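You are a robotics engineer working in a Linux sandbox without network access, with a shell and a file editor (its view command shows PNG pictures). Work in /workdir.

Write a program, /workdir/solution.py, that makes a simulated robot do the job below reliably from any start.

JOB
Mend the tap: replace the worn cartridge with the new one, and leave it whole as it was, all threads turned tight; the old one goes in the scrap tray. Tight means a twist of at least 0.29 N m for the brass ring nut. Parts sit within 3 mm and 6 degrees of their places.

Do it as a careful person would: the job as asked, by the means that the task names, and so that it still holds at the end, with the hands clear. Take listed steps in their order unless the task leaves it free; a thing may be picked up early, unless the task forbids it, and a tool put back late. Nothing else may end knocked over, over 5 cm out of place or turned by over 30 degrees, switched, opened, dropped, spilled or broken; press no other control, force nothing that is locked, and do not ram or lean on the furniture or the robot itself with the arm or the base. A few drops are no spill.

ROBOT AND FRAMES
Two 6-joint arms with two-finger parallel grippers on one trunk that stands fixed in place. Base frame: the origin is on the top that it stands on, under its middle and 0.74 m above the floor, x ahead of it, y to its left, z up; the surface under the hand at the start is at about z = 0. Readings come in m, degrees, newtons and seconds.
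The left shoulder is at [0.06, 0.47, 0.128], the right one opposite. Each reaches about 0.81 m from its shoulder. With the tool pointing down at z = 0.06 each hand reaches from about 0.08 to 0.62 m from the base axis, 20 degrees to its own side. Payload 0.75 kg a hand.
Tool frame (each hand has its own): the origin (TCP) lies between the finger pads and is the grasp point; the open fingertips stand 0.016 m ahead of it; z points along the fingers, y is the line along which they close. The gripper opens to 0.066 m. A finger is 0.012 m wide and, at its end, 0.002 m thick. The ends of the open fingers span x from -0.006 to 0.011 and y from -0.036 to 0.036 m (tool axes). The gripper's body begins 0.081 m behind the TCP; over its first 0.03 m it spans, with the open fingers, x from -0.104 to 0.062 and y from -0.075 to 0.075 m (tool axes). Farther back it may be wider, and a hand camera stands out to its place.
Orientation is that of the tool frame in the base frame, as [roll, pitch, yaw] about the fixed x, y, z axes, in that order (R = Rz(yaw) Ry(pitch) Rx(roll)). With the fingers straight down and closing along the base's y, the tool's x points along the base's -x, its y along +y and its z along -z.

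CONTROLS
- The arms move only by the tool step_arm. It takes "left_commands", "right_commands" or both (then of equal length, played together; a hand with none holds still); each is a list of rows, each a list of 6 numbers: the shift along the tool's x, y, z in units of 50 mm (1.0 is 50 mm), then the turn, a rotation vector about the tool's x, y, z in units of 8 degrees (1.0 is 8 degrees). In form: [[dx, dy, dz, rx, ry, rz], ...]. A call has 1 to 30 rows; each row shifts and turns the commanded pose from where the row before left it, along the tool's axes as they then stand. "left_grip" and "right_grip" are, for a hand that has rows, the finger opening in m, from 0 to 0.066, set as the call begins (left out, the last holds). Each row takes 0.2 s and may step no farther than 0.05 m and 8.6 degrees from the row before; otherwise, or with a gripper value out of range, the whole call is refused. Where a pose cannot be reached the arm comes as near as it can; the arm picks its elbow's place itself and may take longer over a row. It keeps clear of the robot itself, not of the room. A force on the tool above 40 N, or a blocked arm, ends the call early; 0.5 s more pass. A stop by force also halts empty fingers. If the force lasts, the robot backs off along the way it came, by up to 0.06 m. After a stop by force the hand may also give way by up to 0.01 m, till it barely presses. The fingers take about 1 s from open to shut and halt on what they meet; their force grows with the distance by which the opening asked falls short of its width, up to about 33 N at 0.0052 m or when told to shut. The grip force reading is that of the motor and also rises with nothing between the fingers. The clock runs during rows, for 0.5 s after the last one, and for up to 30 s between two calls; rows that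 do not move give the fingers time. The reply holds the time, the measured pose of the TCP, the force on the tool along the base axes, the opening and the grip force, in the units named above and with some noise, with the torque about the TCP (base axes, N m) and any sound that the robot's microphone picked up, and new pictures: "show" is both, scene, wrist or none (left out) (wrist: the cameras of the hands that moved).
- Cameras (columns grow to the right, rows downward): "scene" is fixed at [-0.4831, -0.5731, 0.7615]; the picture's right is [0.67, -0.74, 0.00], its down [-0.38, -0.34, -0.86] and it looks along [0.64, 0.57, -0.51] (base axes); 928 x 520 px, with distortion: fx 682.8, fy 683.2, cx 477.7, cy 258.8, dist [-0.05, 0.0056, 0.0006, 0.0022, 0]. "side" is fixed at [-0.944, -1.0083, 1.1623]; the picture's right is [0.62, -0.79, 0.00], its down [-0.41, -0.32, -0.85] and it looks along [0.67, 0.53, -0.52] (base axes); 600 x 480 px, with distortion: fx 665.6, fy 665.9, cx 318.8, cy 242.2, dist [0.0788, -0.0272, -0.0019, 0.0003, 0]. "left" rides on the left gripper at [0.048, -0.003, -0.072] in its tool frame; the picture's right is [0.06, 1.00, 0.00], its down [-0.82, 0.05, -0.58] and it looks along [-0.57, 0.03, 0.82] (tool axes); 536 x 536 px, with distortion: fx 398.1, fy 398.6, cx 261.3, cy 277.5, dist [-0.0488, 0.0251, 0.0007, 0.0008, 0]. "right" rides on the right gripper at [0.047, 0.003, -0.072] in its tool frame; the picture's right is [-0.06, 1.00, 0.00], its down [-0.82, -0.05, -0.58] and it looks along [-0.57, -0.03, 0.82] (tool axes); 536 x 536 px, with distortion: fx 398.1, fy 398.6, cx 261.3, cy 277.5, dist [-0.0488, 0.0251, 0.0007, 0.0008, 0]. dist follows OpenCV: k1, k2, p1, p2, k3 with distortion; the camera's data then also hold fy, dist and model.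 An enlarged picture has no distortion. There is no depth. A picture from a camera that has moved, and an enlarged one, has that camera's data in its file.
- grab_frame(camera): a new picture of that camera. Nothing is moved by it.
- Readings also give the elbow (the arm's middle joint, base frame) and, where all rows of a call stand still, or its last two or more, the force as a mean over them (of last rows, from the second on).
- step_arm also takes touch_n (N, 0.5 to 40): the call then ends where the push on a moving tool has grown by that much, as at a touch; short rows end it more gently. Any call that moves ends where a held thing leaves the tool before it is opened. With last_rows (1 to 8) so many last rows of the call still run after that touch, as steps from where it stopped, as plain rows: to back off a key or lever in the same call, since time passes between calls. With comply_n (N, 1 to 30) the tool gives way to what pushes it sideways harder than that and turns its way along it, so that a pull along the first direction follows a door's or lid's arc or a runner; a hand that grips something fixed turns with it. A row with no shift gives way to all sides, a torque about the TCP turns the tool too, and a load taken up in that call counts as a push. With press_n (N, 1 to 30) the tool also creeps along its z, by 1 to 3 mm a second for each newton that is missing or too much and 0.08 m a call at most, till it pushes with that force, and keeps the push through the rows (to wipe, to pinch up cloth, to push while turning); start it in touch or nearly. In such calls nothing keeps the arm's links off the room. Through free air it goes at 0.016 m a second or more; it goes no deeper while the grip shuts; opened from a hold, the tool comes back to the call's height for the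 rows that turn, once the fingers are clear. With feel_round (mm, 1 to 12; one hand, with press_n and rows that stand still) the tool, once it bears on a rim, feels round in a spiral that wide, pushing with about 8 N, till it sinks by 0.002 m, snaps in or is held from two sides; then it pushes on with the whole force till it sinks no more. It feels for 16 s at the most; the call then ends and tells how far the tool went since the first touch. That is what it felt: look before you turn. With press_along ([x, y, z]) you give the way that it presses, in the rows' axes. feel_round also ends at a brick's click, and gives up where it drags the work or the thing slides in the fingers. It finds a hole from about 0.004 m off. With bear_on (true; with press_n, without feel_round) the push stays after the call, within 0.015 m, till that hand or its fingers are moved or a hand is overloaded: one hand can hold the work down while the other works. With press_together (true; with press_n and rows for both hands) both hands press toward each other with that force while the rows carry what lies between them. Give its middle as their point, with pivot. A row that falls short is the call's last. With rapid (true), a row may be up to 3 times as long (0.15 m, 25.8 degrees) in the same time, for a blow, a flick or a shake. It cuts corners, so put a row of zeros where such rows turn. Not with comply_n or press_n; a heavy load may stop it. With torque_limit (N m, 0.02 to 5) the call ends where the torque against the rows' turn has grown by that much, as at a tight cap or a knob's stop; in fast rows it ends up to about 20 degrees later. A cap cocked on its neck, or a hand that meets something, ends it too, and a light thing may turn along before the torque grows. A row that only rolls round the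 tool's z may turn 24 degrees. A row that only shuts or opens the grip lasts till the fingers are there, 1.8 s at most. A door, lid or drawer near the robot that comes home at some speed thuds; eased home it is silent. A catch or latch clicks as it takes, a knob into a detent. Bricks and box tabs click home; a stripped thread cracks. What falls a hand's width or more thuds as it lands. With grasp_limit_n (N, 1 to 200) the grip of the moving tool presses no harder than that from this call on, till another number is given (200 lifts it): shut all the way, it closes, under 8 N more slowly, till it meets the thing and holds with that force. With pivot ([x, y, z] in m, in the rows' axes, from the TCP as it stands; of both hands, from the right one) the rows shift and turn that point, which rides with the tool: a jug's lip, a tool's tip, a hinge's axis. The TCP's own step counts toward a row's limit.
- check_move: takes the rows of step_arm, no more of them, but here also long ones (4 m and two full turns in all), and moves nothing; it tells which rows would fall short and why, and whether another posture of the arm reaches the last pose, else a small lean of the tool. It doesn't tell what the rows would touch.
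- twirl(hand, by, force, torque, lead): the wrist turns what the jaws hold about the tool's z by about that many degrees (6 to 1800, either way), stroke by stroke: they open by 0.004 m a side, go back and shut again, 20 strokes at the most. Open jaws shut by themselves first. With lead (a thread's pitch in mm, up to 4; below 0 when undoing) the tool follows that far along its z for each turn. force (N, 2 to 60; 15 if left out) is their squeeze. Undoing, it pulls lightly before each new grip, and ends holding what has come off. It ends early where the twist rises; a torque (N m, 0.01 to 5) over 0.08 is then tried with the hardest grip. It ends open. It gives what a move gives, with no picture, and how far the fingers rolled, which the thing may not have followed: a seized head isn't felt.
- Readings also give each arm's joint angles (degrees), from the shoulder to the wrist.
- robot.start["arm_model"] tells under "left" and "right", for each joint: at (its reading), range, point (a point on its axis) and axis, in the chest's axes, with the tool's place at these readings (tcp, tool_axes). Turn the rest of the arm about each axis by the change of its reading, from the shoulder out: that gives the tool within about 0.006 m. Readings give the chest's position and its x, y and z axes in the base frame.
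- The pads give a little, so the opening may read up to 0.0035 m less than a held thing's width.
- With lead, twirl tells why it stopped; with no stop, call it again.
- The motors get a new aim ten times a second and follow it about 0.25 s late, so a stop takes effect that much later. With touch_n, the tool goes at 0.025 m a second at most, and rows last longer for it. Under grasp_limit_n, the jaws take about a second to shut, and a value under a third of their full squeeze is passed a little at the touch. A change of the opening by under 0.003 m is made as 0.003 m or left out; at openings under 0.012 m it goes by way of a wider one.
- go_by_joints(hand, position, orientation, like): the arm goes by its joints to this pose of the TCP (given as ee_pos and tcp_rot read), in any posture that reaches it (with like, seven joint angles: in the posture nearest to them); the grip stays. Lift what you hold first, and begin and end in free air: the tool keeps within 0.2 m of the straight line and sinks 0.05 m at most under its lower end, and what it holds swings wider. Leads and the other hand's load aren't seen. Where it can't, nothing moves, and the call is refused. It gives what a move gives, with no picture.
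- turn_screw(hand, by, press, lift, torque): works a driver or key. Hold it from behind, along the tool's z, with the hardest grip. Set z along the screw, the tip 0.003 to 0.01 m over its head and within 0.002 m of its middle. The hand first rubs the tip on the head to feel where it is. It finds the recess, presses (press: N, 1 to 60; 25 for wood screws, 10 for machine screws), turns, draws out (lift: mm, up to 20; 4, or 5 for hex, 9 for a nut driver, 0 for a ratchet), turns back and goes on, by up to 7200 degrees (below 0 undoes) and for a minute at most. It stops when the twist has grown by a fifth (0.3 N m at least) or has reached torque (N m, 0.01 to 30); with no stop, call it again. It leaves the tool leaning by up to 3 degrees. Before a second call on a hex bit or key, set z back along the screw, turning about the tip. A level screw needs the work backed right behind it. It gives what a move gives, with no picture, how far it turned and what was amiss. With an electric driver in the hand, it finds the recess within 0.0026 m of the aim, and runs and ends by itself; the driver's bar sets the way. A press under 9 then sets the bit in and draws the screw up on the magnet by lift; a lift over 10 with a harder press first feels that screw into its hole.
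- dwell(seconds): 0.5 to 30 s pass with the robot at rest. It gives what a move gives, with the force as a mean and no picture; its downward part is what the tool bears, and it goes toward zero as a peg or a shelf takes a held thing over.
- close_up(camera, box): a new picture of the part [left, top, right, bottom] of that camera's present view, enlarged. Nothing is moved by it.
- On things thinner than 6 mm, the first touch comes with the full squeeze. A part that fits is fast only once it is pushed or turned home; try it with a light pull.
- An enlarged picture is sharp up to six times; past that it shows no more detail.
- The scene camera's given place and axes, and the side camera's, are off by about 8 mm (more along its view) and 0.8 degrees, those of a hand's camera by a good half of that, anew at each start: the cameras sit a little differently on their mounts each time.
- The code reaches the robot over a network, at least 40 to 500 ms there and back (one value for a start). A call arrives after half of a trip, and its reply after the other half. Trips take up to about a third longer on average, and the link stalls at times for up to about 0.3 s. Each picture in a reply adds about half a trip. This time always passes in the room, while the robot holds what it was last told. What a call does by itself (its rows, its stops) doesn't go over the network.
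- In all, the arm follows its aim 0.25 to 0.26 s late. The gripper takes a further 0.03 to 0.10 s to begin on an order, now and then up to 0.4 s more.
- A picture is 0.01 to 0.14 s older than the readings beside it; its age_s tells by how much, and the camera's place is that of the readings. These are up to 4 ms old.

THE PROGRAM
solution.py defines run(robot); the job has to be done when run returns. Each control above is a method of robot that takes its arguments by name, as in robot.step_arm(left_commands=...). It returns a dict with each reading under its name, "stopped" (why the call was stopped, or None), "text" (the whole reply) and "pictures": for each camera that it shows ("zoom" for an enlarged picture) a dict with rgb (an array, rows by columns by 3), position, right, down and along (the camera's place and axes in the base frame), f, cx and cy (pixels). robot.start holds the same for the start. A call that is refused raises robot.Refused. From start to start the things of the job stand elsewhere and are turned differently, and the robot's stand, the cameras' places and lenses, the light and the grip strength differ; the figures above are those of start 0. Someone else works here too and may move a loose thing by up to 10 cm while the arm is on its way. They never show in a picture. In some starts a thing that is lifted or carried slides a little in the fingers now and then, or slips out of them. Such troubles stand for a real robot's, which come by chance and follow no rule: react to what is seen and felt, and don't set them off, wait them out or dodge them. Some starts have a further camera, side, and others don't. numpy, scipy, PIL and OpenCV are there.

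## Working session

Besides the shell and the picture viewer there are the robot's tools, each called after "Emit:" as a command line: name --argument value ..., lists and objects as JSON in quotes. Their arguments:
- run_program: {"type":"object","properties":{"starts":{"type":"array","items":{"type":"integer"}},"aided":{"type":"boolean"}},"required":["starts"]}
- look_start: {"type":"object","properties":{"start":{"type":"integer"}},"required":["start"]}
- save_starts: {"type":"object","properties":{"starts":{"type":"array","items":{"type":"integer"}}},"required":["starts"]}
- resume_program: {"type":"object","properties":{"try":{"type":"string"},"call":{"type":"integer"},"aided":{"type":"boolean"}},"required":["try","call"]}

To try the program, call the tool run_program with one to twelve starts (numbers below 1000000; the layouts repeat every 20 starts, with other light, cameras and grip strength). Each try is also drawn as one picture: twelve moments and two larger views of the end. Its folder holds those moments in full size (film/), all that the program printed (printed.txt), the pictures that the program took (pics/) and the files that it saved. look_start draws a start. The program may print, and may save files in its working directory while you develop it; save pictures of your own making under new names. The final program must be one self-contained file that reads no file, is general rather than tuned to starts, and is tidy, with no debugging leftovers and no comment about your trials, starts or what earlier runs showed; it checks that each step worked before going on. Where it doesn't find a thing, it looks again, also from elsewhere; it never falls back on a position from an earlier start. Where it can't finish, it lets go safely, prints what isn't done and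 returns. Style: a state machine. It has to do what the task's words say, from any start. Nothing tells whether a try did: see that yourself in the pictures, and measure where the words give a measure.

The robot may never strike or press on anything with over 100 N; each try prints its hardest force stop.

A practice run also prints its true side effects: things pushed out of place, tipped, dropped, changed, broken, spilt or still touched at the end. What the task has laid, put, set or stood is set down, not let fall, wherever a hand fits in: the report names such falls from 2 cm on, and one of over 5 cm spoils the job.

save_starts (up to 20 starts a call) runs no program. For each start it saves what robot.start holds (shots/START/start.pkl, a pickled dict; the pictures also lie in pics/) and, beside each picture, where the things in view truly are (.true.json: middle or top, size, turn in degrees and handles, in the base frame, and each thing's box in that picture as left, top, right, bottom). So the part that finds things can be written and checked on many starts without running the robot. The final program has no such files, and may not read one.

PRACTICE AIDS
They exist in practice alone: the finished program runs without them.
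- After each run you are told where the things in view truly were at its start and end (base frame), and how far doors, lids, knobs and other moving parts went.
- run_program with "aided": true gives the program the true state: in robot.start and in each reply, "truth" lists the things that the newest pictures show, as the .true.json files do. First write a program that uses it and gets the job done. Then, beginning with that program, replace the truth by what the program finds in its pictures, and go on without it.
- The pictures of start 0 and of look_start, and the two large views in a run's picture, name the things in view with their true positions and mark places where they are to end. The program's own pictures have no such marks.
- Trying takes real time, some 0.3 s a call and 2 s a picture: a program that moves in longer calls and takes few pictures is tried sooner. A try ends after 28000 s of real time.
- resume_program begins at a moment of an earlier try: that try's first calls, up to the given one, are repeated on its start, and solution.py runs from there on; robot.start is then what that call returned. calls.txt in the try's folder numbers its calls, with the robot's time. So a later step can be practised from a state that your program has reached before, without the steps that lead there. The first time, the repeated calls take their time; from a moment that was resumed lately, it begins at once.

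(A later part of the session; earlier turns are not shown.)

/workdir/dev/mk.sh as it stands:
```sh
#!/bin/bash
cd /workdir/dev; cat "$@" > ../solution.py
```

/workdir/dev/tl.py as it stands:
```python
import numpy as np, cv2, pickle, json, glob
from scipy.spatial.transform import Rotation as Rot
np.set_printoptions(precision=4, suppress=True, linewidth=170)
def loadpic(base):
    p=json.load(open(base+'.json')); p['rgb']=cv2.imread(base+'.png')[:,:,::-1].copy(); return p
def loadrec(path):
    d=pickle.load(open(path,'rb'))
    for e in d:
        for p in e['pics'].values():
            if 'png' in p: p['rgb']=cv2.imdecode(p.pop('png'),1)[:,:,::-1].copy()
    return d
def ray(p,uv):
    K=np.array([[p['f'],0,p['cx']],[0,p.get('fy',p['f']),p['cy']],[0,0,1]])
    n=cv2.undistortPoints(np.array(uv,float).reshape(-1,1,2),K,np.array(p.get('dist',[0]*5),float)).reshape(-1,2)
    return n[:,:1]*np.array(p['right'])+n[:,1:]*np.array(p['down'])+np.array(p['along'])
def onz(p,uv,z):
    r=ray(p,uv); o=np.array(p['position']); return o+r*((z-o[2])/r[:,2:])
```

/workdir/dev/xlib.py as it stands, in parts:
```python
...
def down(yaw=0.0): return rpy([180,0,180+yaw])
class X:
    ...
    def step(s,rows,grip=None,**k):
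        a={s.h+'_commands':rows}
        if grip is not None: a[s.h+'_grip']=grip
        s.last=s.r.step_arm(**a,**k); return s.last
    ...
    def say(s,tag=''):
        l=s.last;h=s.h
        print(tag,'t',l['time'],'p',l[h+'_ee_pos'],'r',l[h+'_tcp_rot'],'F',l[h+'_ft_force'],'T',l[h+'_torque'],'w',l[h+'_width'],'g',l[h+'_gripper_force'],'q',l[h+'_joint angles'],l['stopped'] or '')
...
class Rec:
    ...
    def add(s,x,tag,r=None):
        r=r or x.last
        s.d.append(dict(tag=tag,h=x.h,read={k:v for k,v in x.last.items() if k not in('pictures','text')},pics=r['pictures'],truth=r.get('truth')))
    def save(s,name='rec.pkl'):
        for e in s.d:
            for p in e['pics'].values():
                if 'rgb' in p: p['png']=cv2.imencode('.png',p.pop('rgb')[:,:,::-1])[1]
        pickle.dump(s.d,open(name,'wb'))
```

View /tmp/a.png

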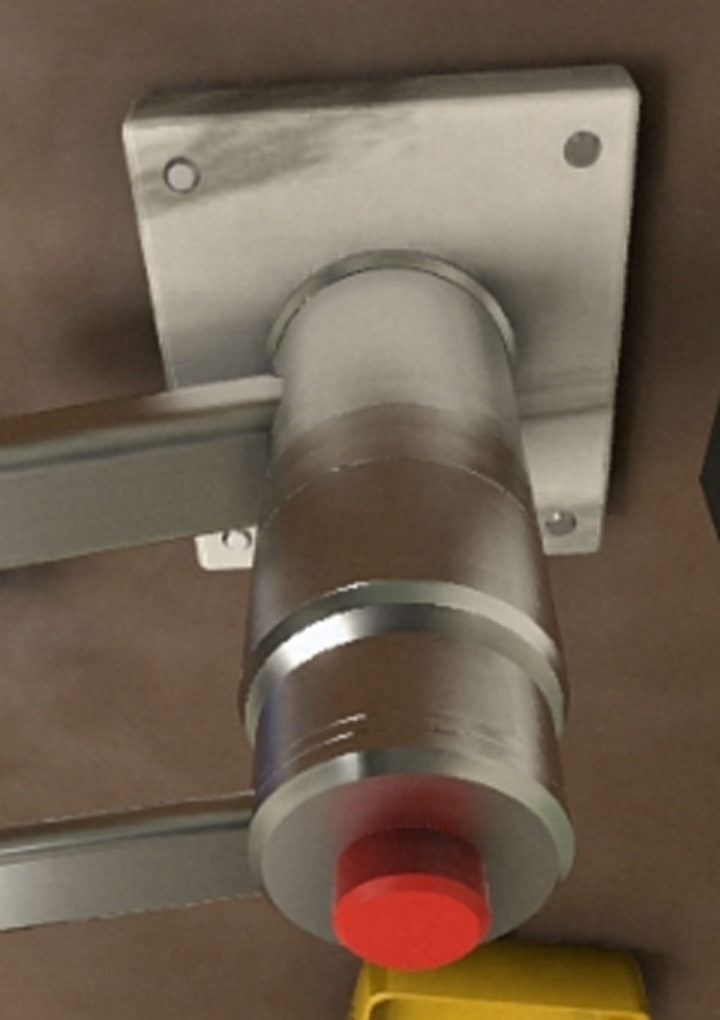

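```bash
cd /workdir/dev; cat > v0.py <<'E'
import numpy as np, cv2
from scipy.spatial.transform import Rotation as Rot
def unit(v): return v/np.linalg.norm(v,axis=-1,keepdims=True)
class Cam:
    def __init__(s,p):
        s.o=np.array(p['position'],float); M=np.array([p['right'],p['down'],p['along']],float).T
        u,_,vt=np.linalg.svd(M); s.R=u@vt
        s.f=np.array([p['f'],p.get('fy',p['f'])]); s.c=np.array([p['cx'],p['cy']]); s.k=np.array(p.get('dist',[0]*5),float)
        s.rgb=p['rgb']; s.img=p['rgb'].astype(np.float32); s.h,s.w=s.rgb.shape[:2]
    def pix(s,X):
        C=(X-s.o)@s.R; z=np.maximum(C[...,2],1e-3); x=C[...,0]/z; y=C[...,1]/z; r2=np.minimum(x*x+y*y,2.0); k=s.k
        g=1+r2*(k[0]+r2*(k[1]+r2*k[4]))
        return np.stack([x*g+2*k[2]*x*y+k[3]*(r2+2*x*x), y*g+k[2]*(r2+2*y*y)+2*k[3]*x*y],-1)*s.f+s.c
    def ray(s,uv):
        K=np.array([[s.f[0],0,s.c[0]],[0,s.f[1],s.c[1]],[0,0,1]])
        n=cv2.undistortPoints(np.array(uv,float).reshape(-1,1,2),K,s.k).reshape(-1,2)
        return unit(np.c_[n,np.ones(len(n))]@s.R.T)
    def at(s,uv,img=None):
        img=s.img if img is None else img
        sh=uv.shape[:-1]; m=uv.reshape(-1,uv.shape[-2],2).astype(np.float32)
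        o=cv2.remap(img,m[...,0],m[...,1],cv2.INTER_LINEAR,borderMode=cv2.BORDER_REPLICATE)
        return o.reshape(sh+img.shape[2:])
def hit_cyl(P,e,r,z0,z1):
    d=e-P; a=d[:,0]**2+d[:,1]**2+1e-12; b=P[:,0]*d[:,0]+P[:,1]*d[:,1]; c=P[:,0]**2+P[:,1]**2-r*r
    D=b*b-a*c; q=np.sqrt(np.maximum(D,0)); dz=np.where(abs(d[:,2])<1e-9,1e-9,d[:,2])
    u0=(z0-P[:,2])/dz; u1=(z1-P[:,2])/dz
    lo=np.maximum(np.maximum((-b-q)/a,np.minimum(u0,u1)),0); hi=np.minimum(np.minimum((-b+q)/a,np.maximum(u0,u1)),1)
    return (D>0)&(hi>lo)
def hit_box(P,e,lo,hi):
    d=e-P; d=np.where(abs(d)<1e-9,1e-9,d); a=(np.array(lo)-P)/d; b=(np.array(hi)-P)/d
    return np.minimum(np.maximum(a,b).min(1),1)>np.maximum(np.minimum(a,b).max(1),0)
def plate_pts(e,hx=0.055,hy=0.06,h=0.018,r=0.002,n=24):
    P=[];N=[];G=[]
    for ax,sg in((0,1),(0,-1),(1,1),(1,-1)):
        half=(hx,hy); out=np.zeros(3); out[ax]=sg; t=np.zeros(3); t[1-ax]=1
        outside=e@out>half[ax]
        c=out*(half[ax]-r)+[0,0,r if outside else h-r]
        v=e-c; nn=unit(np.cross(t,v)); nn=nn*np.sign(nn@out)
        s=np.linspace(-1,1,n)*(half[1-ax]-0.006)
        P.append(c+nn*r+s[:,None]*t); N.append(np.tile(nn,(n,1))); G+= [1 if outside else 0]*n
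    return np.vstack(P),np.vstack(N),np.array(G)
def circle_pts(e,r,z,n=48,c=(0,0)):
    a=np.arange(n)*2*np.pi/n; o=np.c_[np.cos(a),np.sin(a),0*a]; P=o*r+[c[0],c[1],z]; t=np.c_[-np.sin(a),np.cos(a),0*a]
    N=unit(np.cross(t,e-P)); N*=np.sign((N*o).sum(1))[:,None]
    return P,N
def profiles(cam,uv,n,W,step=0.5,img=None):
    s=np.arange(-W,W+1e-6,step); t=n[:,::-1]*[1,-1]
    return s,sum(cam.at(uv[:,None]+s[None,:,None]*n[:,None]+k*t[:,None],img) for k in(-1.5,-0.5,0.5,1.5))/4
E
cat > f1.py <<'E'
from tl import *; from v0 import *; import sys
from scipy.optimize import least_squares
def redness(img):
    r,g,b=img[...,0],img[...,1],img[...,2]
    return (r-np.maximum(g,b))/(r+20)
def finger_mask(cam):
    g=cam.img.max(2); m=(cv2.GaussianBlur(g,(0,0),1.5)<60).astype(np.uint8); m[:190]=0
    return cv2.dilate(m,np.ones((9,9),np.uint8)).astype(np.float32)
def model(e,D):
    P,N,G=plate_pts(e,*D[:4])
    v=~(hit_cyl(P,e,0.031,0.02,0.14)|hit_cyl(P,e,0.026,0.14,0.168)|hit_box(P,e,(-0.125,-0.019,0.04),(0,0.019,0.075))|hit_box(P,e,(-0.1,-0.015,0.15),(0,0.015,0.176)))
    Pb,Nb=circle_pts(e,D[4],D[5],48); Pc,Nc=circle_pts(e,D[6],D[7],48)
    far=((e-Pb)[:,:2]*Pb[:,:2]).sum(1)/np.linalg.norm((e-Pb),axis=1)/0.011<-0.0
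    return np.vstack([P,Pb]),np.vstack([N,Nb]),np.r_[G,[2]*48],np.r_[v,np.ones(48,bool)&(far|True)]
D0=np.array([0.055,0.06,0.018,0.002,0.011,0.175,0.011,0.166])
def coarse(cam,T):
    m=(redness(cam.img)>0.55).astype(np.uint8); n,l,st,ce=cv2.connectedComponentsWithStats(m)
    i=1+np.argmax(st[1:,4]); d=cam.ray([ce[i]])[0]; top=T+[0,0,0.173]; top=cam.o+d*np.linalg.norm(top-cam.o)
    B=np.log(cv2.GaussianBlur(cam.img[...,2],(0,0),1.5)+15); best=(-1e9,)
    fm=finger_mask(cam)
    for sc in (0.9,0.95,1,1.05,1.1):
      tp=cam.o+(top-cam.o)*sc
      for yz in (-4,0,4):
        R0=Rot.from_rotvec([0,0,np.radians(yz)]).as_matrix()
        e=R0.T@(cam.o-tp)+[0,0,0.173]; P,N,G,v=model(e,D0); k=v&(G<2); P=P[k];N=N[k]
        g=np.radians(np.arange(-8,8.1,0.5)); rv=np.stack(np.meshgrid(g,g,[0]),-1).reshape(-1,3); Rs=Rot.from_rotvec(rv).as_matrix()@R0
        X=np.einsum('kij,nj->kni',Rs,P-[0,0,0.173])+tp; Nn=np.einsum('kij,nj->kni',Rs,N)
        a=cam.pix(X-Nn*0.002);b=cam.pix(X+Nn*0.002)
        ok=(a>3).all(-1)&(a<cam.w-3).all(-1)&(cam.at(b,fm)<0.5)
        s=(np.clip(cam.at(a,B)-cam.at(b,B),-0.5,0.6)*ok).sum(1); j=np.argmax(s)
        if s[j]>best[0]: best=(s[j],Rs[j],tp-Rs[j]@[0,0,0.173])
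    return best[1:]
def measure(cam,R,t,D,W):
    e=R.T@(cam.o-t); P,N,G,v=model(e,D); X=P@R.T+t; uv=cam.pix(X); n=unit(cam.pix(X+N@R.T*1e-4)-uv)
    v=v&(uv>4).all(1)&(uv<cam.w-5).all(1)&(cam.at(uv[None],finger_mask(cam))[0]<0.1)
    s,pr=profiles(cam,uv,n,W)
    f=np.where((G==2)[:,None],(pr[...,0]-pr[...,1])*1.0,pr[...,2])
    g=f[:,:-2]-f[:,2:]; j=np.clip(np.argmax(g,1),1,g.shape[1]-2); i=np.arange(len(j))
    a,b,c=g[i,j-1],g[i,j],g[i,j+1]; off=s[j+1]+0.5*0.5*np.clip((a-c)/(a-2*b+c-1e-9),-1,1)
    v&=b>6
    return v,uv+off[:,None]*n,n,G
def resid(cam,R,t,D,m):
    v,q,n,G=m; P=model(R.T@(cam.o-t),D)[0]
    return (((cam.pix(P@R.T+t)-q)*n).sum(1))[v]
def upd(R,t,x):
    c=t+R@[0,0,0.1]; dR=Rot.from_rotvec(x[:3]).as_matrix(); return dR@R, c+dR@(t-c)+x[3:6]
def fit(cam,R,t,D,Ws=(8,4,2.5)):
    for W in Ws:
        m=measure(cam,R,t,D,W)
        r=least_squares(lambda x:resid(cam,*upd(R,t,x),D,m),np.zeros(6),loss='cauchy',f_scale=W/8,x_scale=[0.01]*3+[0.001]*3)
        R,t=upd(R,t,r.x)
    return R,t,m,r.fun
if __name__=='__main__':
  out=[]
  for run in sys.argv[1:]:
    for k,e in enumerate(loadrec(f'../runs/{run}/rec.pkl')):
        cam=Cam(e['pics']['left']); tt=[t for t in e['truth'] if t['name']=='red index button']
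        if not tt: continue
        T=np.array(tt[0]['centre'])*[1,1,0]
        R,t=coarse(cam,T); R,t,m,r=fit(cam,R,t,D0)
        print(run,k,np.degrees(Rot.from_matrix(R).as_rotvec()).round(2),((t+R@[0,0,0.175]-T-[0,0,0.175])*1000).round(1),len(r),np.median(abs(r)).round(2),np.array(e['read']['left_joint angles']))
        out.append((run,k,R,t,T))
  pickle.dump(out,open('/tmp/f1.pkl','wb'))
E
python3 f1.py 004_start0 004_start16 004_start2 | cut -c1-130
```

```text
004_start0 0 [ 4.25 -2.98  8.21] [ 7.3 11.5 14.6] 99 0.21 [56.9  5.2  0.  75.8 -0.2 99.6 56.7]
004_start0 1 [ 4.09 -5.09  7.64] [ 1.5 13.7 15.3] 98 0.39 [62.1  1.7  0.  86.7 -0.2 92.7 61.9]
004_start0 2 [ 4.09 -6.3   7.77] [ 0.5 18.6 17.8] 89 0.39 [69.6 -2.4  0.  91.5 -0.3 92.  69.4]
004_start0 3 [ 4.74 -2.14  7.72] [15.1 19.   2.5] 85 0.07 [59.7 -8.   0.  97.4 -0.7 91.1 14.7]
004_start0 4 [ 4.09 -1.37  7.69] [15.  16.  -1.9] 103 0.15 [ 50.2  -6.3   0.   95.2  -0.5  91.4 -39.9]
004_start0 5 [ 5.09 -0.95  7.93] [12.5 10.6 -1.8] 107 0.12 [ 46.6   2.5   0.   84.8  -0.5  92.5 -88.6]
004_start0 6 [ 3.35 -0.95  7.25] [17.2 13.9 -4.5] 87 0.17 [ 46.5  -9.7   0.  104.8  -0.5  85.5 -43.7]
004_start0 7 [ 4.91 -1.89  7.91] [ 7.4 11.2  3.8] 66 0.07 [56.9  4.2  0.  82.9 -0.6 92.9 11.6]
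004_start0 8 [ 4.1  -3.18  7.77] [ 6.   9.6 14. ] 86 0.24 [57.   4.5  0.  82.4 -0.5 93.4 56.9]
004_start0 9 [ 3.5  -2.25  7.87] [12.2 11.   3.6] 81 0.08 [ 57.    4.6   0.   82.4  -0.5  93.4 101.9]
004_start0 10 [ 3.29 -2.99  8.28] [ 6.8 16.1  9.8] 85 0.15 [ 66.8   8.6   0.   77.2  -0.6  94.6 111.7]
004_start0 11 [ 4.67 -2.56  8.23] [ 3.6 10.9  8.8] 91 0.12 [ 61.9  17.3   0.   64.7  -0.6  98.2 151.6]
004_start0 12 [ 5.77 -2.56  7.97] [-3.4  6.9 11.6] 80 0.19 [ 64.2  24.6   0.   61.   -0.7  95.1 153.9]
004_start0 13 [ 3.78 -2.39  7.63] [12.5 11.8  4.1] 95 0.1 [ 57.    5.6   0.   83.7  -0.7  91.7 146.9]
004_start0 14 [ 4.1  -3.33  7.5 ] [ 5.2  7.7 13.2] 75 0.24 [57.   5.2  0.  85.8 -0.6 89.8 57.1]
004_start0 15 [3.94 4.71 9.78] [7.3 7.2 7.4] 78 0.38 [55.9  5.3  0.  85.1 -0.6 89.9 55.8]
004_start0 16 [ 4.09 -3.32  7.51] [ 5.   7.4 13.2] 76 0.21 [56.9  5.3  0.  85.7 -0.6 89.8 56.8]
004_start0 17 [ 4.28 -4.45  7.46] [ 2.1  7.9 13.2] 87 0.25 [58.   4.4  0.  87.2 -0.6 89.4 57.9]
004_start0 18 [3.86 4.51 9.66] [6.9 8.5 7.9] 81 0.35 [57.   4.4  0.  86.7 -0.6 89.5 56.9]
004_start0 19 [ 4.03 -3.28  7.27] [ 5.8  8.5 12.9] 70 0.25 [56.2  3.7  0.  87.9 -0.5 89.4 56.1]
004_start0 20 [ 4.92 -1.88  7.61] [9.7 8.8 3.1] 80 0.13 [56.7  4.   0.  86.8 -0.5 89.4 56.7]
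004_start0 21 [ 4.92 -2.38  7.13] [8.  8.4 3.5] 81 0.17 [57.5  5.8  0.  84.5 -0.5 89.8 57.5]
004_start0 22 [ 4.14 -3.37  7.5 ] [ 4.8  7.6 13.1] 74 0.25 [57.1  5.3  0.  85.9 -0.5 89.8 56.9]
004_start0 23 [ 4.22 -3.27  7.74] [ 6.   8.8 13.8] 86 0.21 [57.   5.3  0.  82.8 -0.5 93.  56.9]
004_start0 24 [ 4.31 -3.37  7.43] [ 4.9  7.2 13.3] 76 0.2 [57.   5.2  0.  85.9 -0.5 89.8 56.9]
004_start0 25 [3.3  3.13 6.15] [6.9 6.9 6.3] 76 0.37 [57.   5.2  0.  88.5 -0.5 87.  56.9]
004_start0 26 [ 4.15 -3.37  7.41] [ 5.2  7.5 12.8] 74 0.23 [57.   5.2  0.  86.4 -0.5 89.4 56.8]
004_start16 0 [-0.85 -3.41 -0.9 ] [-1.8 -2.9 12.2] 101 0.24 [89.1 -6.7  0.  90.6 -0.6 97.  88.7]
004_start16 1 [-1.13 -4.26 -0.97] [-6.2 -3.4 12.3] 105 0.39 [95.9 -6.8  0.  95.8 -0.6 91.3 95.6]
004_start16 2 [-1.25 -5.09 -0.85] [-10.   -5.4  12.9] 89 0.37 [104.   -5.5   0.   95.4  -0.7  91.3 103.7]
004_start16 3 [-0.5  -1.47 -1.05] [ 1.5 -1.2  3. ] 89 0.17 [ 99.4 -15.4   0.  105.2  -1.   91.1  54.3]
004_start16 4 [-0.78 -1.12 -1.11] [4.  3.3 1.8] 98 0.16 [ 88.8 -19.8   0.  108.9  -1.1  91.6  -1.1]
004_start16 5 [-0.69 -0.1  -1.01] [10.6  9.2  5.2] 106 0.23 [ 78.3 -15.7   0.  105.1  -0.9  91.2 -56.6]
004_start16 6 [-1.29 -0.93 -1.22] [2.9 2.6 0.3] 89 0.19 [ 87.8 -25.4   0.  118.8  -0.8  87.5  -2.6]
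004_start16 7 [ 0.05 -1.45 -0.91] [2.2 0.7 1.5] 71 0.07 [88.6 -7.7  0.  97.2 -0.8 91.3 43.1]
004_start16 8 [-0.92  4.67 -2.74] [ 0.3 -2.3  5.9] 80 0.31 [88.7 -7.5  0.  96.9 -0.8 91.2 88.3]
004_start16 9 [-1.26 -2.47 -1.18] [ 3.6 -4.6  1.7] 67 0.08 [ 88.6  -7.4   0.   96.8  -0.7  91.3 133.2]
004_start16 10 [-1.07 -2.66 -1.49] [ 3.9 -6.3  2.5] 90 0.2 [ 96.3   2.4   0.   86.   -0.8  92.4 141. ]
004_start16 11 [ 0.55 -2.69 -1.21] [ 6.7 -6.   2.5] 106 0.09 [ 89.6   5.8   0.   81.6  -0.8  93.4 175.1]
004_start16 12 [ 1.93 -2.65 -1.21] [ 5.4 -6.9  3.1] 74 0.16 [ 89.6  13.5   0.   78.2  -0.8  89.3 175.4]
004_start16 13 [-0.56 -2.65 -1.46] [ 5.9 -4.7  1.2] 68 0.1 [ 88.4  -6.6   0.   97.8  -0.8  89.5 174.2]
004_start16 14 [-1.56  1.14 -1.8 ] [ 0.7 -1.5  2.2] 76 0.18 [ 88.4  -6.7   0.  100.1  -0.8  87.8  84.9]
004_start16 15 [-1.93 -0.8  -1.47] [ 1.2 -1.3  0.9] 75 0.18 [ 86.8  -6.7   0.  100.1  -0.8  87.8  83. ]
004_start16 16 [-1.05  4.9  -3.04] [-0.2 -1.6  4.7] 78 0.34 [ 88.2  -6.8   0.  100.2  -0.8  87.8  84.4]
004_start16 17 [-0.75 -3.11 -1.19] [-2.7 -2.2 10.9] 84 0.28 [ 90.   -6.8   0.  100.2  -0.8  87.8  86.1]
004_start16 18 [-1.01  5.29 -3.12] [-0.6 -1.4  5.3] 79 0.36 [ 88.4  -6.8   0.  100.2  -0.8  87.8  84.7]
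004_start16 19 [ 0.11 -1.46 -1.48] [ 0.9 -1.6  1.2] 69 0.1 [ 88.4  -8.4   0.  102.1  -0.8  87.6  84.7]
004_start16 20 [-0.55  5.14  0.47] [-0.7 -1.3  5.7] 78 0.28 [ 88.4  -7.6   0.  101.   -0.8  87.5  84.7]
004_start16 21 [-1.35  2.67 -2.19] [ 0.7 -1.7  2.7] 76 0.24 [88.5 -5.7  0.  98.9 -0.8 87.5 84.7]
004_start16 22 [-1.4   2.31 -2.14] [ 0.5 -1.8  2.6] 78 0.24 [88.5 -6.2  0.  99.9 -0.8 87.5 84.7]
004_start16 23 [-0.99  5.47 -3.01] [ 0.  -1.9  5.3] 76 0.26 [88.5 -6.6  0.  97.3 -0.8 91.  84.6]
004_start16 24 [-1.02  4.81 -2.92] [-0.5 -1.5  4.9] 80 0.41 [ 88.5  -6.7   0.  100.3  -0.8  87.6  84.6]
004_start16 25 [-0.39  4.69  0.43] [-1.2 -1.5  4.5] 76 0.32 [ 88.5  -6.7   0.  103.1  -0.8  84.8  84.6]
004_start16 26 [-0.49  5.89  0.76] [-0.5 -1.4  4.6] 75 0.39 [ 88.5  -6.7   0.  101.   -0.8  87.3  84.6]
004_start2 0 [-1.06 -1.83 -8.83] [ 1.  -8.9  2.7] 99 0.19 [ 63.5  26.1   0.   44.7   0.  109.2  63.4]
004_start2 1 [-1.88 -0.75 -8.71] [  2.8 -14.9  -9.5] 85 0.12 [68.2 20.4  0.  61.4 -0.1 99.2 68.1]
004_start2 2 [-1.21 -4.   -8.51] [-10.6 -21.1   1.6] 94 0.33 [74.1 16.7  0.  67.2 -0.2 97.1 73.9]
004_start2 3 [-0.39 -0.83 -8.79] [ -9.2 -18.7  -7.7] 80 0.09 [66.6  9.8  0.  76.2 -0.1 94.7 21.7]
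004_start2 4 [-1.65 -0.77 -8.79] [-16.8  -9.1  -7.3] 91 0.13 [ 59.1   9.6   0.   75.6   0.   95.1 -31. ]
004_start2 5 [-2.71  0.72 -8.76] [-9.9  8.1 -5.2] 96 0.24 [ 55.   19.    0.   61.8   0.   99.1 -80.2]
004_start2 6 [-2.23 -0.57 -8.84] [-21.4  -8.3  -7.6] 86 0.14 [ 56.4   5.2   0.   87.9   0.   87.6 -33.5]
004_start2 7 [-0.3  -1.   -8.64] [ -1.6 -11.5  -8.4] 79 0.07 [ 63.5  23.4   0.   54.8  -0.1 102.   18.5]
004_start2 8 [-1.   -1.91 -8.85] [ 0.4 -8.2  1.7] 86 0.17 [ 63.5  23.6   0.   54.4  -0.1 102.   63.2]
004_start2 9 [-1.64 -1.07 -8.9 ] [ 4.4 -3.5 -8.8] 66 0.08 [ 63.5  23.7   0.   54.3  -0.1 102.1 108.1]
004_start2 10 [-1.07 -1.02 -8.76] [ 10.5 -11.4  -9.6] 85 0.15 [ 71.2  32.    0.   40.4  -0.3 107.4 116.3]
004_start2 11 [-0.98 -0.96 -8.66] [ 11.3 -10.2  -9.9] 87 0.12 [ 71.1  34.4   0.   36.2   0.  109.3 122.9]
004_start2 12 [-0.92 -1.04 -8.67] [ 11.1 -10.4  -9.6] 87 0.13 [ 71.1  34.4   0.   36.1   0.  109.3 123. ]
004_start2 13 [-0.17 -1.1  -8.62] [ 0.1  2.3 -8. ] 74 0.05 [ 58.3  21.6   0.   53.4  -0.1 105.7 112. ]
004_start2 14 [-0.43 -0.96 -8.6 ] [-4.4 -6.2 -8.3] 82 0.08 [ 58.4  21.3   0.   55.9  -0.1 103.6  22.2]
004_start2 15 [-0.32 -1.1  -8.56] [-3.5 -5.9 -8.3] 81 0.08 [ 58.3  22.1   0.   53.1  -0.1 104.6  21.8]
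004_start2 16 [-0.43 -0.96 -8.6 ] [-4.6 -6.2 -8.2] 82 0.09 [ 58.4  21.    0.   56.4  -0.1 103.4  22. ]
004_start2 17 [-0.44 -0.97 -8.69] [-5.4 -7.4 -8. ] 85 0.07 [ 58.8  18.7   0.   59.9  -0.1 102.2  22.4]
004_start2 18 [-0.35 -1.08 -8.6 ] [-4.7 -6.9 -8. ] 82 0.07 [ 58.7  19.4   0.   57.4  -0.1 103.   22.3]
004_start2 19 [-0.4  -1.12 -8.58] [-5.1 -5.5 -7.8] 83 0.09 [ 57.5  19.4   0.   57.4  -0.1 103.   21.2]
004_start2 20 [-0.34 -1.12 -8.58] [-4.7 -6.9 -8.4] 82 0.08 [ 58.5  19.8   0.   56.6  -0.1 103.5  22.1]
004_start2 21 [-0.28 -1.09 -8.58] [-3.5 -7.8 -8.2] 80 0.07 [ 59.7  20.9   0.   55.   -0.1 104.   23.2]
004_start2 22 [-0.34 -1.07 -8.55] [-4.1 -6.9 -8.4] 81 0.06 [ 58.9  20.8   0.   55.7  -0.1 103.7  22.5]
004_start2 23 [-0.37 -1.09 -8.58] [-4.5 -7.6 -8. ] 83 0.09 [ 58.9  20.8   0.   51.1  -0.1 107.9  22.4]
004_start2 24 [-0.39 -1.02 -8.58] [-4.4 -7.  -8.2] 82 0.07 [ 58.9  20.9   0.   56.1  -0.1 103.6  22.4]
004_start2 25 [-0.39 -0.98 -8.65] [-4.5 -6.2 -8.1] 81 0.07 [ 58.8  20.4   0.   60.2  -0.1 100.2  22.3]
004_start2 26 [-0.38 -1.02 -8.59] [-4.3 -6.8 -8.1] 82 0.09 [ 58.8  20.4   0.   57.   -0.1 103.1  22.3]
```

```bash
cd /workdir/dev; cat > k0.py <<'E'
import numpy as np
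from scipy.spatial.transform import Rotation as Rot
J=[0,1,3,4,5,6]
def rv(v): return Rot.from_rotvec(v).as_matrix()
def rpy(a): return Rot.from_euler('xyz', a, degrees=True).as_matrix()
class Kin:
    def __init__(s,start,h):
        m=start['arm_model'][h]; c=np.array(start['chest position'])
        s.q0=np.radians(np.array(m['at'])[J]); s.p=np.array(m['point'])[J]+c; s.a=np.array(m['axis'])[J]; s.a/=np.linalg.norm(s.a,axis=1)[:,None]
        s.tcp=np.array(m['tcp'])+c; u,_,vt=np.linalg.svd(np.array(m['tool_axes']).T); s.R=u@vt
    def fk(s,q):
        R=np.eye(3); t=np.zeros(3); P=[];A=[]
        Rs=rv(s.a*(q-s.q0)[:,None])
        for j in range(6):
            P.append(R@s.p[j]+t); A.append(R@s.a[j])
            t=t+R@(s.p[j]-Rs[j]@s.p[j]); R=R@Rs[j]
        return R@s.tcp+t,R@s.R,np.array(P),np.array(A)
    def torque(s,q):
        p,R,P,A=s.fk(q)
        cs=[(1,0.8,P[1]+(P[2]-P[1])*0.7),(2,0.65,(P[2]+P[4])/2),(4,0.7,P[4]+(p-P[4])*0.5)]
        return np.array([sum(m*A[j]@np.cross(c-P[j],[0,0,-9.81]) for k,m,c in cs if k>=j) for j in range(6)])
E
cat > f2.py <<'E'
from f1 import *; from k0 import *
import f1
def model(e,D):
    P,N,G=plate_pts(e,*D[:4])
    v=~(hit_cyl(P,e,0.032,0.02,0.14)|hit_cyl(P,e,0.027,0.14,0.168)|hit_box(P,e,(-0.13,-0.02,0.04),(0,0.02,0.08))|hit_box(P,e,(-0.105,-0.016,0.15),(0,0.016,0.177)))
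    P=P+N*(G==1)[:,None]*D[6]+N*(G==0)[:,None]*D[7]
    Pb,Nb=circle_pts(e,D[4],D[5],48)
    far=((e-Pb)[:,:2]*Pb[:,:2]).sum(1)<0.00005
    return np.vstack([P,Pb]),np.vstack([N,Nb]),np.r_[G,[2]*48],np.r_[v,far]
f1.model=model
D=np.array([0.055,0.06,0.018,0.002,0.011,0.175,0,0])
class Run:
    def __init__(s,run,prev):
        st=pickle.load(open('../shots/%s/start.pkl'%run.split('start')[1],'rb')); s.k=Kin(st,'left'); s.V=[]; rec=loadrec(f'../runs/{run}/rec.pkl')
        for r_,k,R,t,T in prev:
            if r_!=run: continue
            e=rec[k]; rd=e['read']; q=np.radians(np.array(rd['left_joint angles'])[J]); p,Rr,P,A=s.k.fk(q)
            s.V.append(dict(cam=Cam(e['pics']['left']),q=q,P=P,A=A,tau=s.k.torque(q),p=np.array(rd['left_ee_pos']),R=rpy(rd['left_tcp_rot']),R0=R,t0=t,k=k,fke=p-np.array(rd['left_ee_pos']))); s.T=T
        s.x=np.zeros(18)
    def pose(s,v,x):
        d=x[:6]+np.r_[0,x[6],x[7],0,x[8],0]*v['tau']
        R=np.eye(3);t=np.zeros(3); Rs=rv(v['A']*d[:,None])
        for j in range(6):
            t=t+R@(v['P'][j]-Rs[j]@v['P'][j]); R=R@Rs[j]
        Rc=rv(v['R']@x[9:12]); o=v['cam'].o; tc=o-Rc@o+v['R']@x[12:15]
        t=t+R@tc; R=R@Rc   # read -> true
        return R.T, R.T@(s.T+x[15:18]-t)
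SIG=np.r_[[0.05]*6,[0.01]*3,[0.01]*3,[0.004]*3,[1e-5]*3]
if __name__=='__main__':
  prev=pickle.load(open('/tmp/f1.pkl','rb')); runs=[Run(r,prev) for r in ('004_start0','004_start16','004_start2')]
  for r in runs:
    print('fk err',np.abs([v['fke'] for v in r.V]).max(0))
    def f(x):
        o=[]
        for v in r.V:
            if v['k'] not in (3,4,6,7,9,10,11,13): continue
            R,t=r.pose(v,x); X=np.array([[0,0,0.175],[0.05,0.05,0.02],[-0.05,0.05,0.02],[0,-0.05,0.02]])
            o+=list(((X@R.T+t)-(X@v['R0'].T+v['t0'])).ravel()/0.002)
        return np.r_[o,x/SIG]
    r.x=least_squares(f,r.x,x_scale=SIG,loss='soft_l1').x
  for W in (10,6,4,3,3):
    for r in runs:
        for v in r.V: v['m']=measure(v['cam'],*r.pose(v,r.x),D,W)
    def F(z):
        d=D.copy(); d[FREE]=z[:len(FREE)]; o=[]
        for i,r in enumerate(runs):
            x=z[len(FREE)+18*i:][:18]
            for v in r.V: o.append(resid(v['cam'],*r.pose(v,x),d,v['m'])/0.5)
            o.append(x/SIG)
        return np.concatenate(o)
    FREE=[0,1,2,4,5,6,7] if W<8 else [0,1,2]
    z=np.r_[D[FREE],np.concatenate([r.x for r in runs])]
    s=least_squares(F,z,x_scale=np.r_[[0.001]*len(FREE),np.tile(SIG,3)],loss='soft_l1',max_nfev=8); D[FREE]=s.x[:len(FREE)]
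    for i,r in enumerate(runs): r.x=s.x[len(FREE)+18*i:][:18]
    print(W,D*1000,np.median(abs(s.fun))*0.5)
  for r in runs:
    print(np.degrees(r.x[:12]).round(2),r.x[12:15]*1000)
    print([float(np.median(abs(resid(v['cam'],*r.pose(v,r.x),D,v['m']))).round(2)) for v in r.V])
  pickle.dump((D,[r.x for r in runs]),open('/tmp/f2.pkl','wb'))
E
time python3 f2.py
```

```text
fk err [0.0005 0.0004 0.0005]
fk err [0.0006 0.0007 0.0006]
fk err [0.0005 0.0005 0.0006]
10 [ 55.0297  60.7613  18.1789   2.      11.     175.       0.       0.    ] 0.8757340342247758
6 [ 54.9659  61.7149  18.1755   2.      11.0168 174.0031  -0.3567   0.3663] 0.2960283947445249
4 [ 55.1543  61.9186  15.1979   2.      11.0265 171.7868  -0.1522   0.2761] 0.27360797110030766
3 [ 55.3294  62.129   18.0259   2.      11.0266 174.3037  -0.5084   0.0142] 0.2704688827049697
3 [ 55.2962  62.1254  18.5056   2.      11.0218 174.6916  -0.4563  -0.0116] 0.25933007208157444
[-0.64 -1.94  3.66  4.19 -2.22  1.12  0.18 -0.84  4.09 -0.13  0.17  9.67] [-1.4367 10.9789  4.7504]
[0.28, 0.45, 1.13, 1.11, 0.46, 0.29, 0.28, 0.36, 0.23, 0.13, 0.49, 0.77, 0.55, 0.16, 0.27, 0.31, 0.56, 0.16, 0.18, 0.22, 0.24, 0.14, 0.31, 0.39, 0.19, 0.33, 0.22]
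[-0.54 -0.3   1.15  1.88  0.43 -0.28  0.06 -0.45 -0.58 -0.73  0.1  -0.83] [-3.7663 -1.2322  2.4433]
[0.15, 0.16, 0.27, 0.15, 0.36, 0.48, 0.3, 0.27, 0.12, 0.19, 0.52, 0.14, 0.35, 0.17, 0.18, 0.08, 0.3, 0.08, 0.09, 0.16, 0.12, 0.18, 0.33, 0.1, 0.44, 0.16, 0.16]
[-0.77  0.78 -0.52  0.57  0.73  8.37 -0.09  0.22 -1.71 -0.13 -0.03  0.02] [  6.1168   3.8171 -11.6399]
[0.52, 0.42, 0.56, 0.46, 0.31, 0.51, 0.53, 0.29, 0.21, 0.17, 0.48, 0.35, 0.36, 0.19, 0.16, 0.12, 0.18, 0.29, 0.2, 0.24, 0.14, 0.11, 0.19, 0.14, 0.18, 0.39, 0.39]
real	0m54.241s
user	0m56.403s
sys	0m0.368s
```

```bash
cd /workdir/dev; cat > f3.py <<'E'
from f2 import *
prev=pickle.load(open('/tmp/f1.pkl','rb')); runs=[Run(r,prev) for r in ('004_start0','004_start16','004_start2')]
D,xs=pickle.load(open('/tmp/f2.pkl','rb')); D=np.array([0.055,0.062,0.018,0.002,0.011,0.175,0,0])
V=[]
for r,x in zip(runs,xs):
    for v in r.V:
        v['Rk'],v['tk']=r.pose(v,x); v['Rf'],v['tf']=v['Rk'],v['tk']; V.append(v)
FREE=[1,2,4,5,6,7]
for it in range(4):
    H=np.zeros((len(FREE),)*2); g=np.zeros(len(FREE)); al=[]
    for v in V:
        v['Rf'],v['tf'],m,res=fit(v['cam'],v['Rf'],v['tf'],D,Ws=(4,2.5) if it==0 else (2.5,)); v['m']=m; v['res']=res
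        def f(z):
            d=D.copy(); d[FREE]+=z[6:]; return resid(v['cam'],*upd(v['Rf'],v['tf'],z[:6]),d,m)
        n=6+len(FREE); Jm=np.array([(f(np.eye(n)[i]*1e-5)-res)/1e-5 for i in range(n)]).T; w=1/np.sqrt(1+(res/0.2)**2); Jm*=w[:,None]
        A,B=Jm[:,:6],Jm[:,6:]; B=B-A@np.linalg.lstsq(A,B,rcond=None)[0]; H+=B.T@B; g+=B.T@(res*w); al+=list(res)
    D[FREE]-=np.linalg.solve(H,g); print(D*1000,np.median(np.abs(al)),np.sqrt(np.diag(np.linalg.inv(H)))*200)
for v in V[:27]:
    print(v['k'],np.degrees(Rot.from_matrix(v['Rf']@v['Rk'].T).as_rotvec()).round(2),((v['tf']+v['Rf']@[0,0,0.17]-v['tk']-v['Rk']@[0,0,0.17])*1000).round(1),np.median(abs(v['res'])).round(2))
pickle.dump((D,[(v['Rf'],v['tf']) for v in V]),open('/tmp/f3.pkl','wb'))
ims=[]
for v in (V[6],V[9],V[14],V[11]):
    im=cv2.resize(v['cam'].rgb[:400,130:430,::-1],None,fx=2,fy=2,interpolation=cv2.INTER_CUBIC)
    for q,r in zip(v['m'][1][v['m'][0]],v['res']): cv2.circle(im,tuple(np.round(((q-[130,0])*2+0.5)*8).astype(int)),10,(0,255,0) if abs(r)<0.3 else (255,0,255),-1,cv2.LINE_AA,3)
    ims.append(im)
cv2.imwrite('/tmp/a.png',np.hstack(ims[:3]))
E
time python3 f3.py
```

```text
[ 55.      61.958   18.0796   2.      10.9818 173.9579  -0.0691  -0.0771] 0.09033439951827163 [0.0208 0.5552 0.032  0.5907 0.1419 0.0992]
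[ 55.      61.9497  17.9476   2.      10.9826 173.3633   0.0091  -0.0865] 0.1011991366362997 [0.0195 0.5248 0.029  0.5496 0.1361 0.0959]
[ 55.      61.9433  17.8071   2.      10.9865 172.9566   0.0618  -0.1148] 0.08918878521104162 [0.0191 0.4983 0.029  0.5283 0.1337 0.0938]
[ 55.      61.9308  17.6617   2.      10.9767 172.5763   0.0545  -0.1797] 0.08939615581351809 [0.0191 0.4974 0.0283 0.5239 0.1334 0.0936]
0 [ 0.02  0.2  -0.22] [-0.3 -0.3  1.9] 0.09
1 [-0.08  0.06 -0.2 ] [0.1 0.4 1.8] 0.08
2 [-0.21  0.07 -0.2 ] [0.7 1.4 1.8] 0.13
3 [-0.02  0.1  -0.2 ] [0.4 0.6 1.7] 0.08
4 [ 0.15 -0.04 -0.17] [-0.3 -0.1  1.6] 0.1
5 [ 0.3  -0.08 -0.07] [-0.4 -1.2  1.2] 0.11
6 [ 0.59  0.01 -0.27] [-0.  -1.4  0.9] 0.18
7 [ 0.13  0.22 -0.21] [-0.1 -0.1  2.4] 0.05
8 [-0.01  0.19 -0.24] [-0.3 -0.1  1.9] 0.09
9 [-0.08  0.04 -0.23] [-0.1 -0.2  2. ] 0.07
10 [-0.06  0.24  0.15] [0.7 0.8 1.3] 0.13
11 [ 0.03 -0.03 -0.44] [ 0.5 -0.2  1.6] 0.14
12 [-0.21  0.15  0.11] [ 0.3 -0.1  1.8] 0.26
13 [-0.07 -0.06 -0.24] [-0.  -0.2  1.8] 0.07
14 [-0.05  0.17 -0.22] [-0.  -0.   1.7] 0.1
15 [-0.02  0.21 -0.23] [-0.  -0.2  2.2] 0.09
16 [-0.03  0.17 -0.2 ] [-0.1 -0.4  1.8] 0.1
17 [-0.02  0.07 -0.19] [-0.1  0.   1.9] 0.1
18 [-0.02  0.14 -0.2 ] [-0.2 -0.1  1.9] 0.11
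19 [-0.03  0.15 -0.22] [-0.4 -0.2  2. ] 0.13
20 [-0.04  0.18 -0.24] [-0.  -0.   2.1] 0.1
21 [ 0.    0.18 -0.25] [-0.4 -0.2  2. ] 0.1
22 [-0.05  0.13 -0.22] [-0.3 -0.2  1.8] 0.11
23 [-0.04  0.17 -0.24] [-0.  -0.3  2. ] 0.1
24 [-0.02  0.16 -0.25] [-0.1 -0.1  1.8] 0.11
25 [-0.02  0.14 -0.24] [-0.  -0.2  2.1] 0.13
26 [-0.04  0.14 -0.25] [ 0.1 -0.2  1.6] 0.1
real	0m16.055s
user	0m15.890s
sys	0m0.360s
```

View /tmp/a.png

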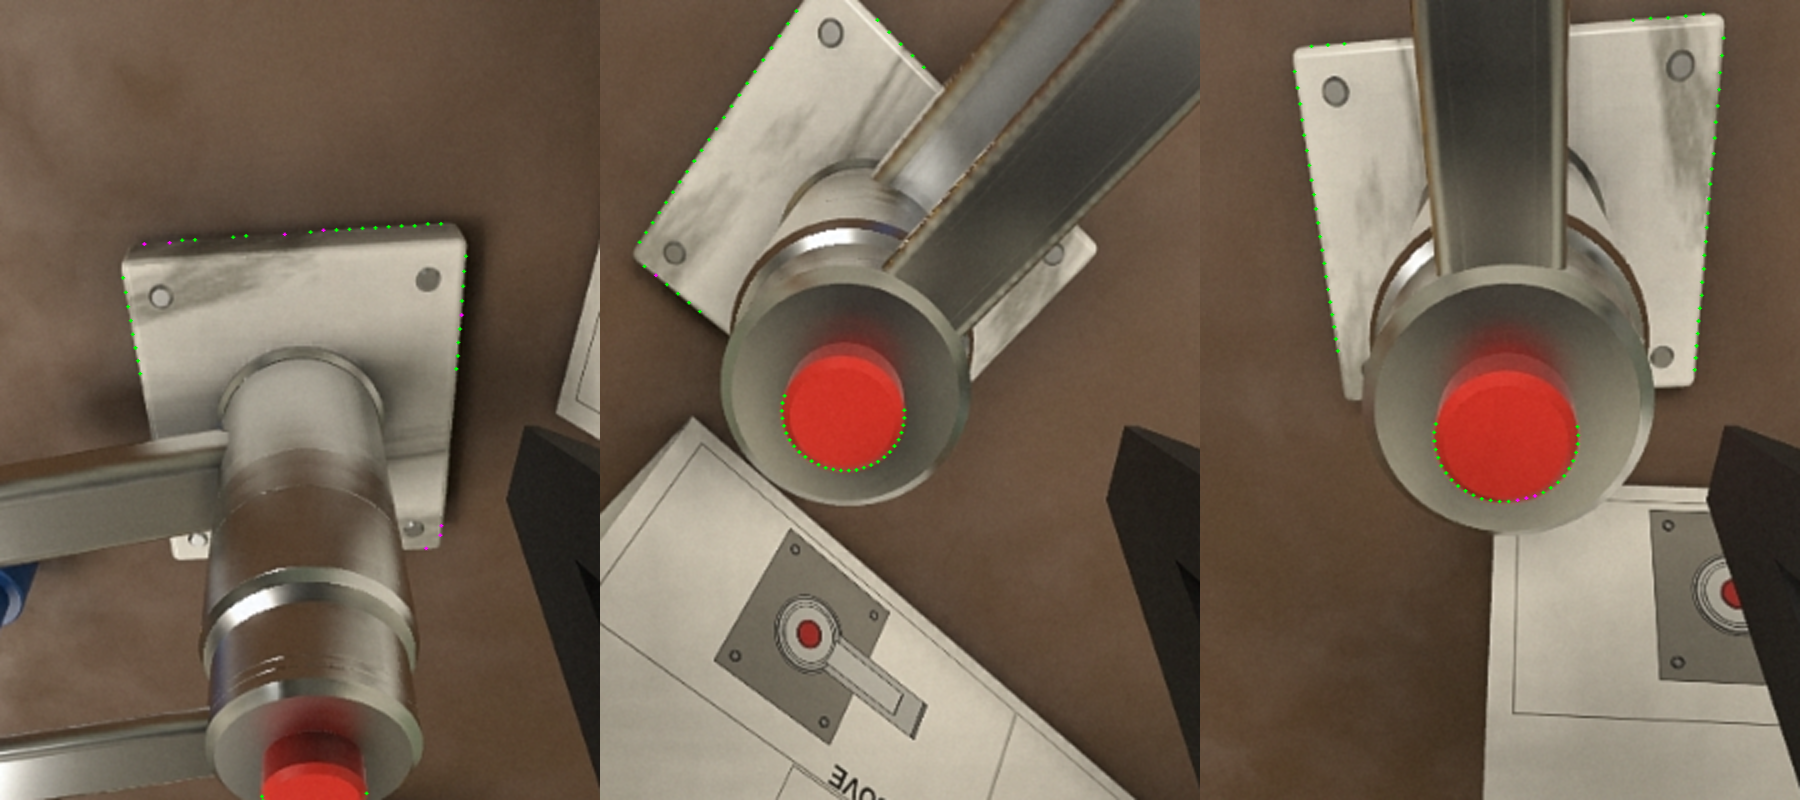

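```bash
cd /workdir/dev; cat > e3.py <<'E'
def run(robot):
    rec=Rec(); rng=np.random.default_rng(1)
    T=np.array([t for t in robot.start['truth'] if t['name']=='chrome dome'][0]['centre'])*[1,1,0]
    fr=[]
    for h,sg in (('right',-1),('left',1)):
        x=X(robot,h)
        p=np.array([0.22,sg*0.22,0.2]) if h=='right' else np.array([0.13,0.27,0.25]); R=down(-sg*60)
        if h=='left': x.last=robot.go_by_joints(hand=h,position=[0.2,0.3,0.3],orientation=[180,0,180-50])
        x.last=robot.go_by_joints(hand=h,position=list(p),orientation=[180,0,180-sg*(60 if h=='right' else 100)]); x.say('gbj')
        for w in (0.066,0.045,0.025,0.01,0.066):
            x.step([[0]*6]*6,grip=w,show='wrist'); rec.add(x,'f')
        if h=='right': robot.go_by_joints(hand=h,position=[0.3,-0.47,0.3],orientation=[180,0,180])
    p=T+[0,0,0.23]; R=down(-55)
    x.last=robot.go_by_joints(hand=h,position=list(p),orientation=[180,0,180-55]); x.say('gbj'); x.cp,x.cR=p,R
    fr.append((x.cp,x.cR,{k:v for k,v in x.last.items() if k.startswith('left')}))
    for i in range(70):
        sc=[0.02,0.01,0.005,0.003][i%4]
        p1=(p if i%4==0 else x.cp)+rng.uniform(-1,1,3)*sc; R1=Rot.from_rotvec(rng.uniform(-1,1,3)*sc*4).as_matrix()@(R if i%4==0 else x.cR)
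        rows=x.rows(x.cp,x.cR,p1,R1,step=0.005); x.cp,x.cR=p1,R1
        x.step(rows+[[0]*6]*3); fr.append((x.cp,x.cR,{k:v for k,v in x.last.items() if k.startswith('left')}))
    pickle.dump(fr,open('fr.pkl','wb'))
    for yaw in (-150,-110,-70,-30,10,50):
        R1=down(yaw); x.step(x.rows(x.cp,x.cR,p,R1)+[[0]*6]*2,show='wrist'); x.cp,x.cR=p,R1; rec.add(x,'roll')
    rec.save()
E
./mk.sh xlib.py e3.py
```

```text
(no output)
```

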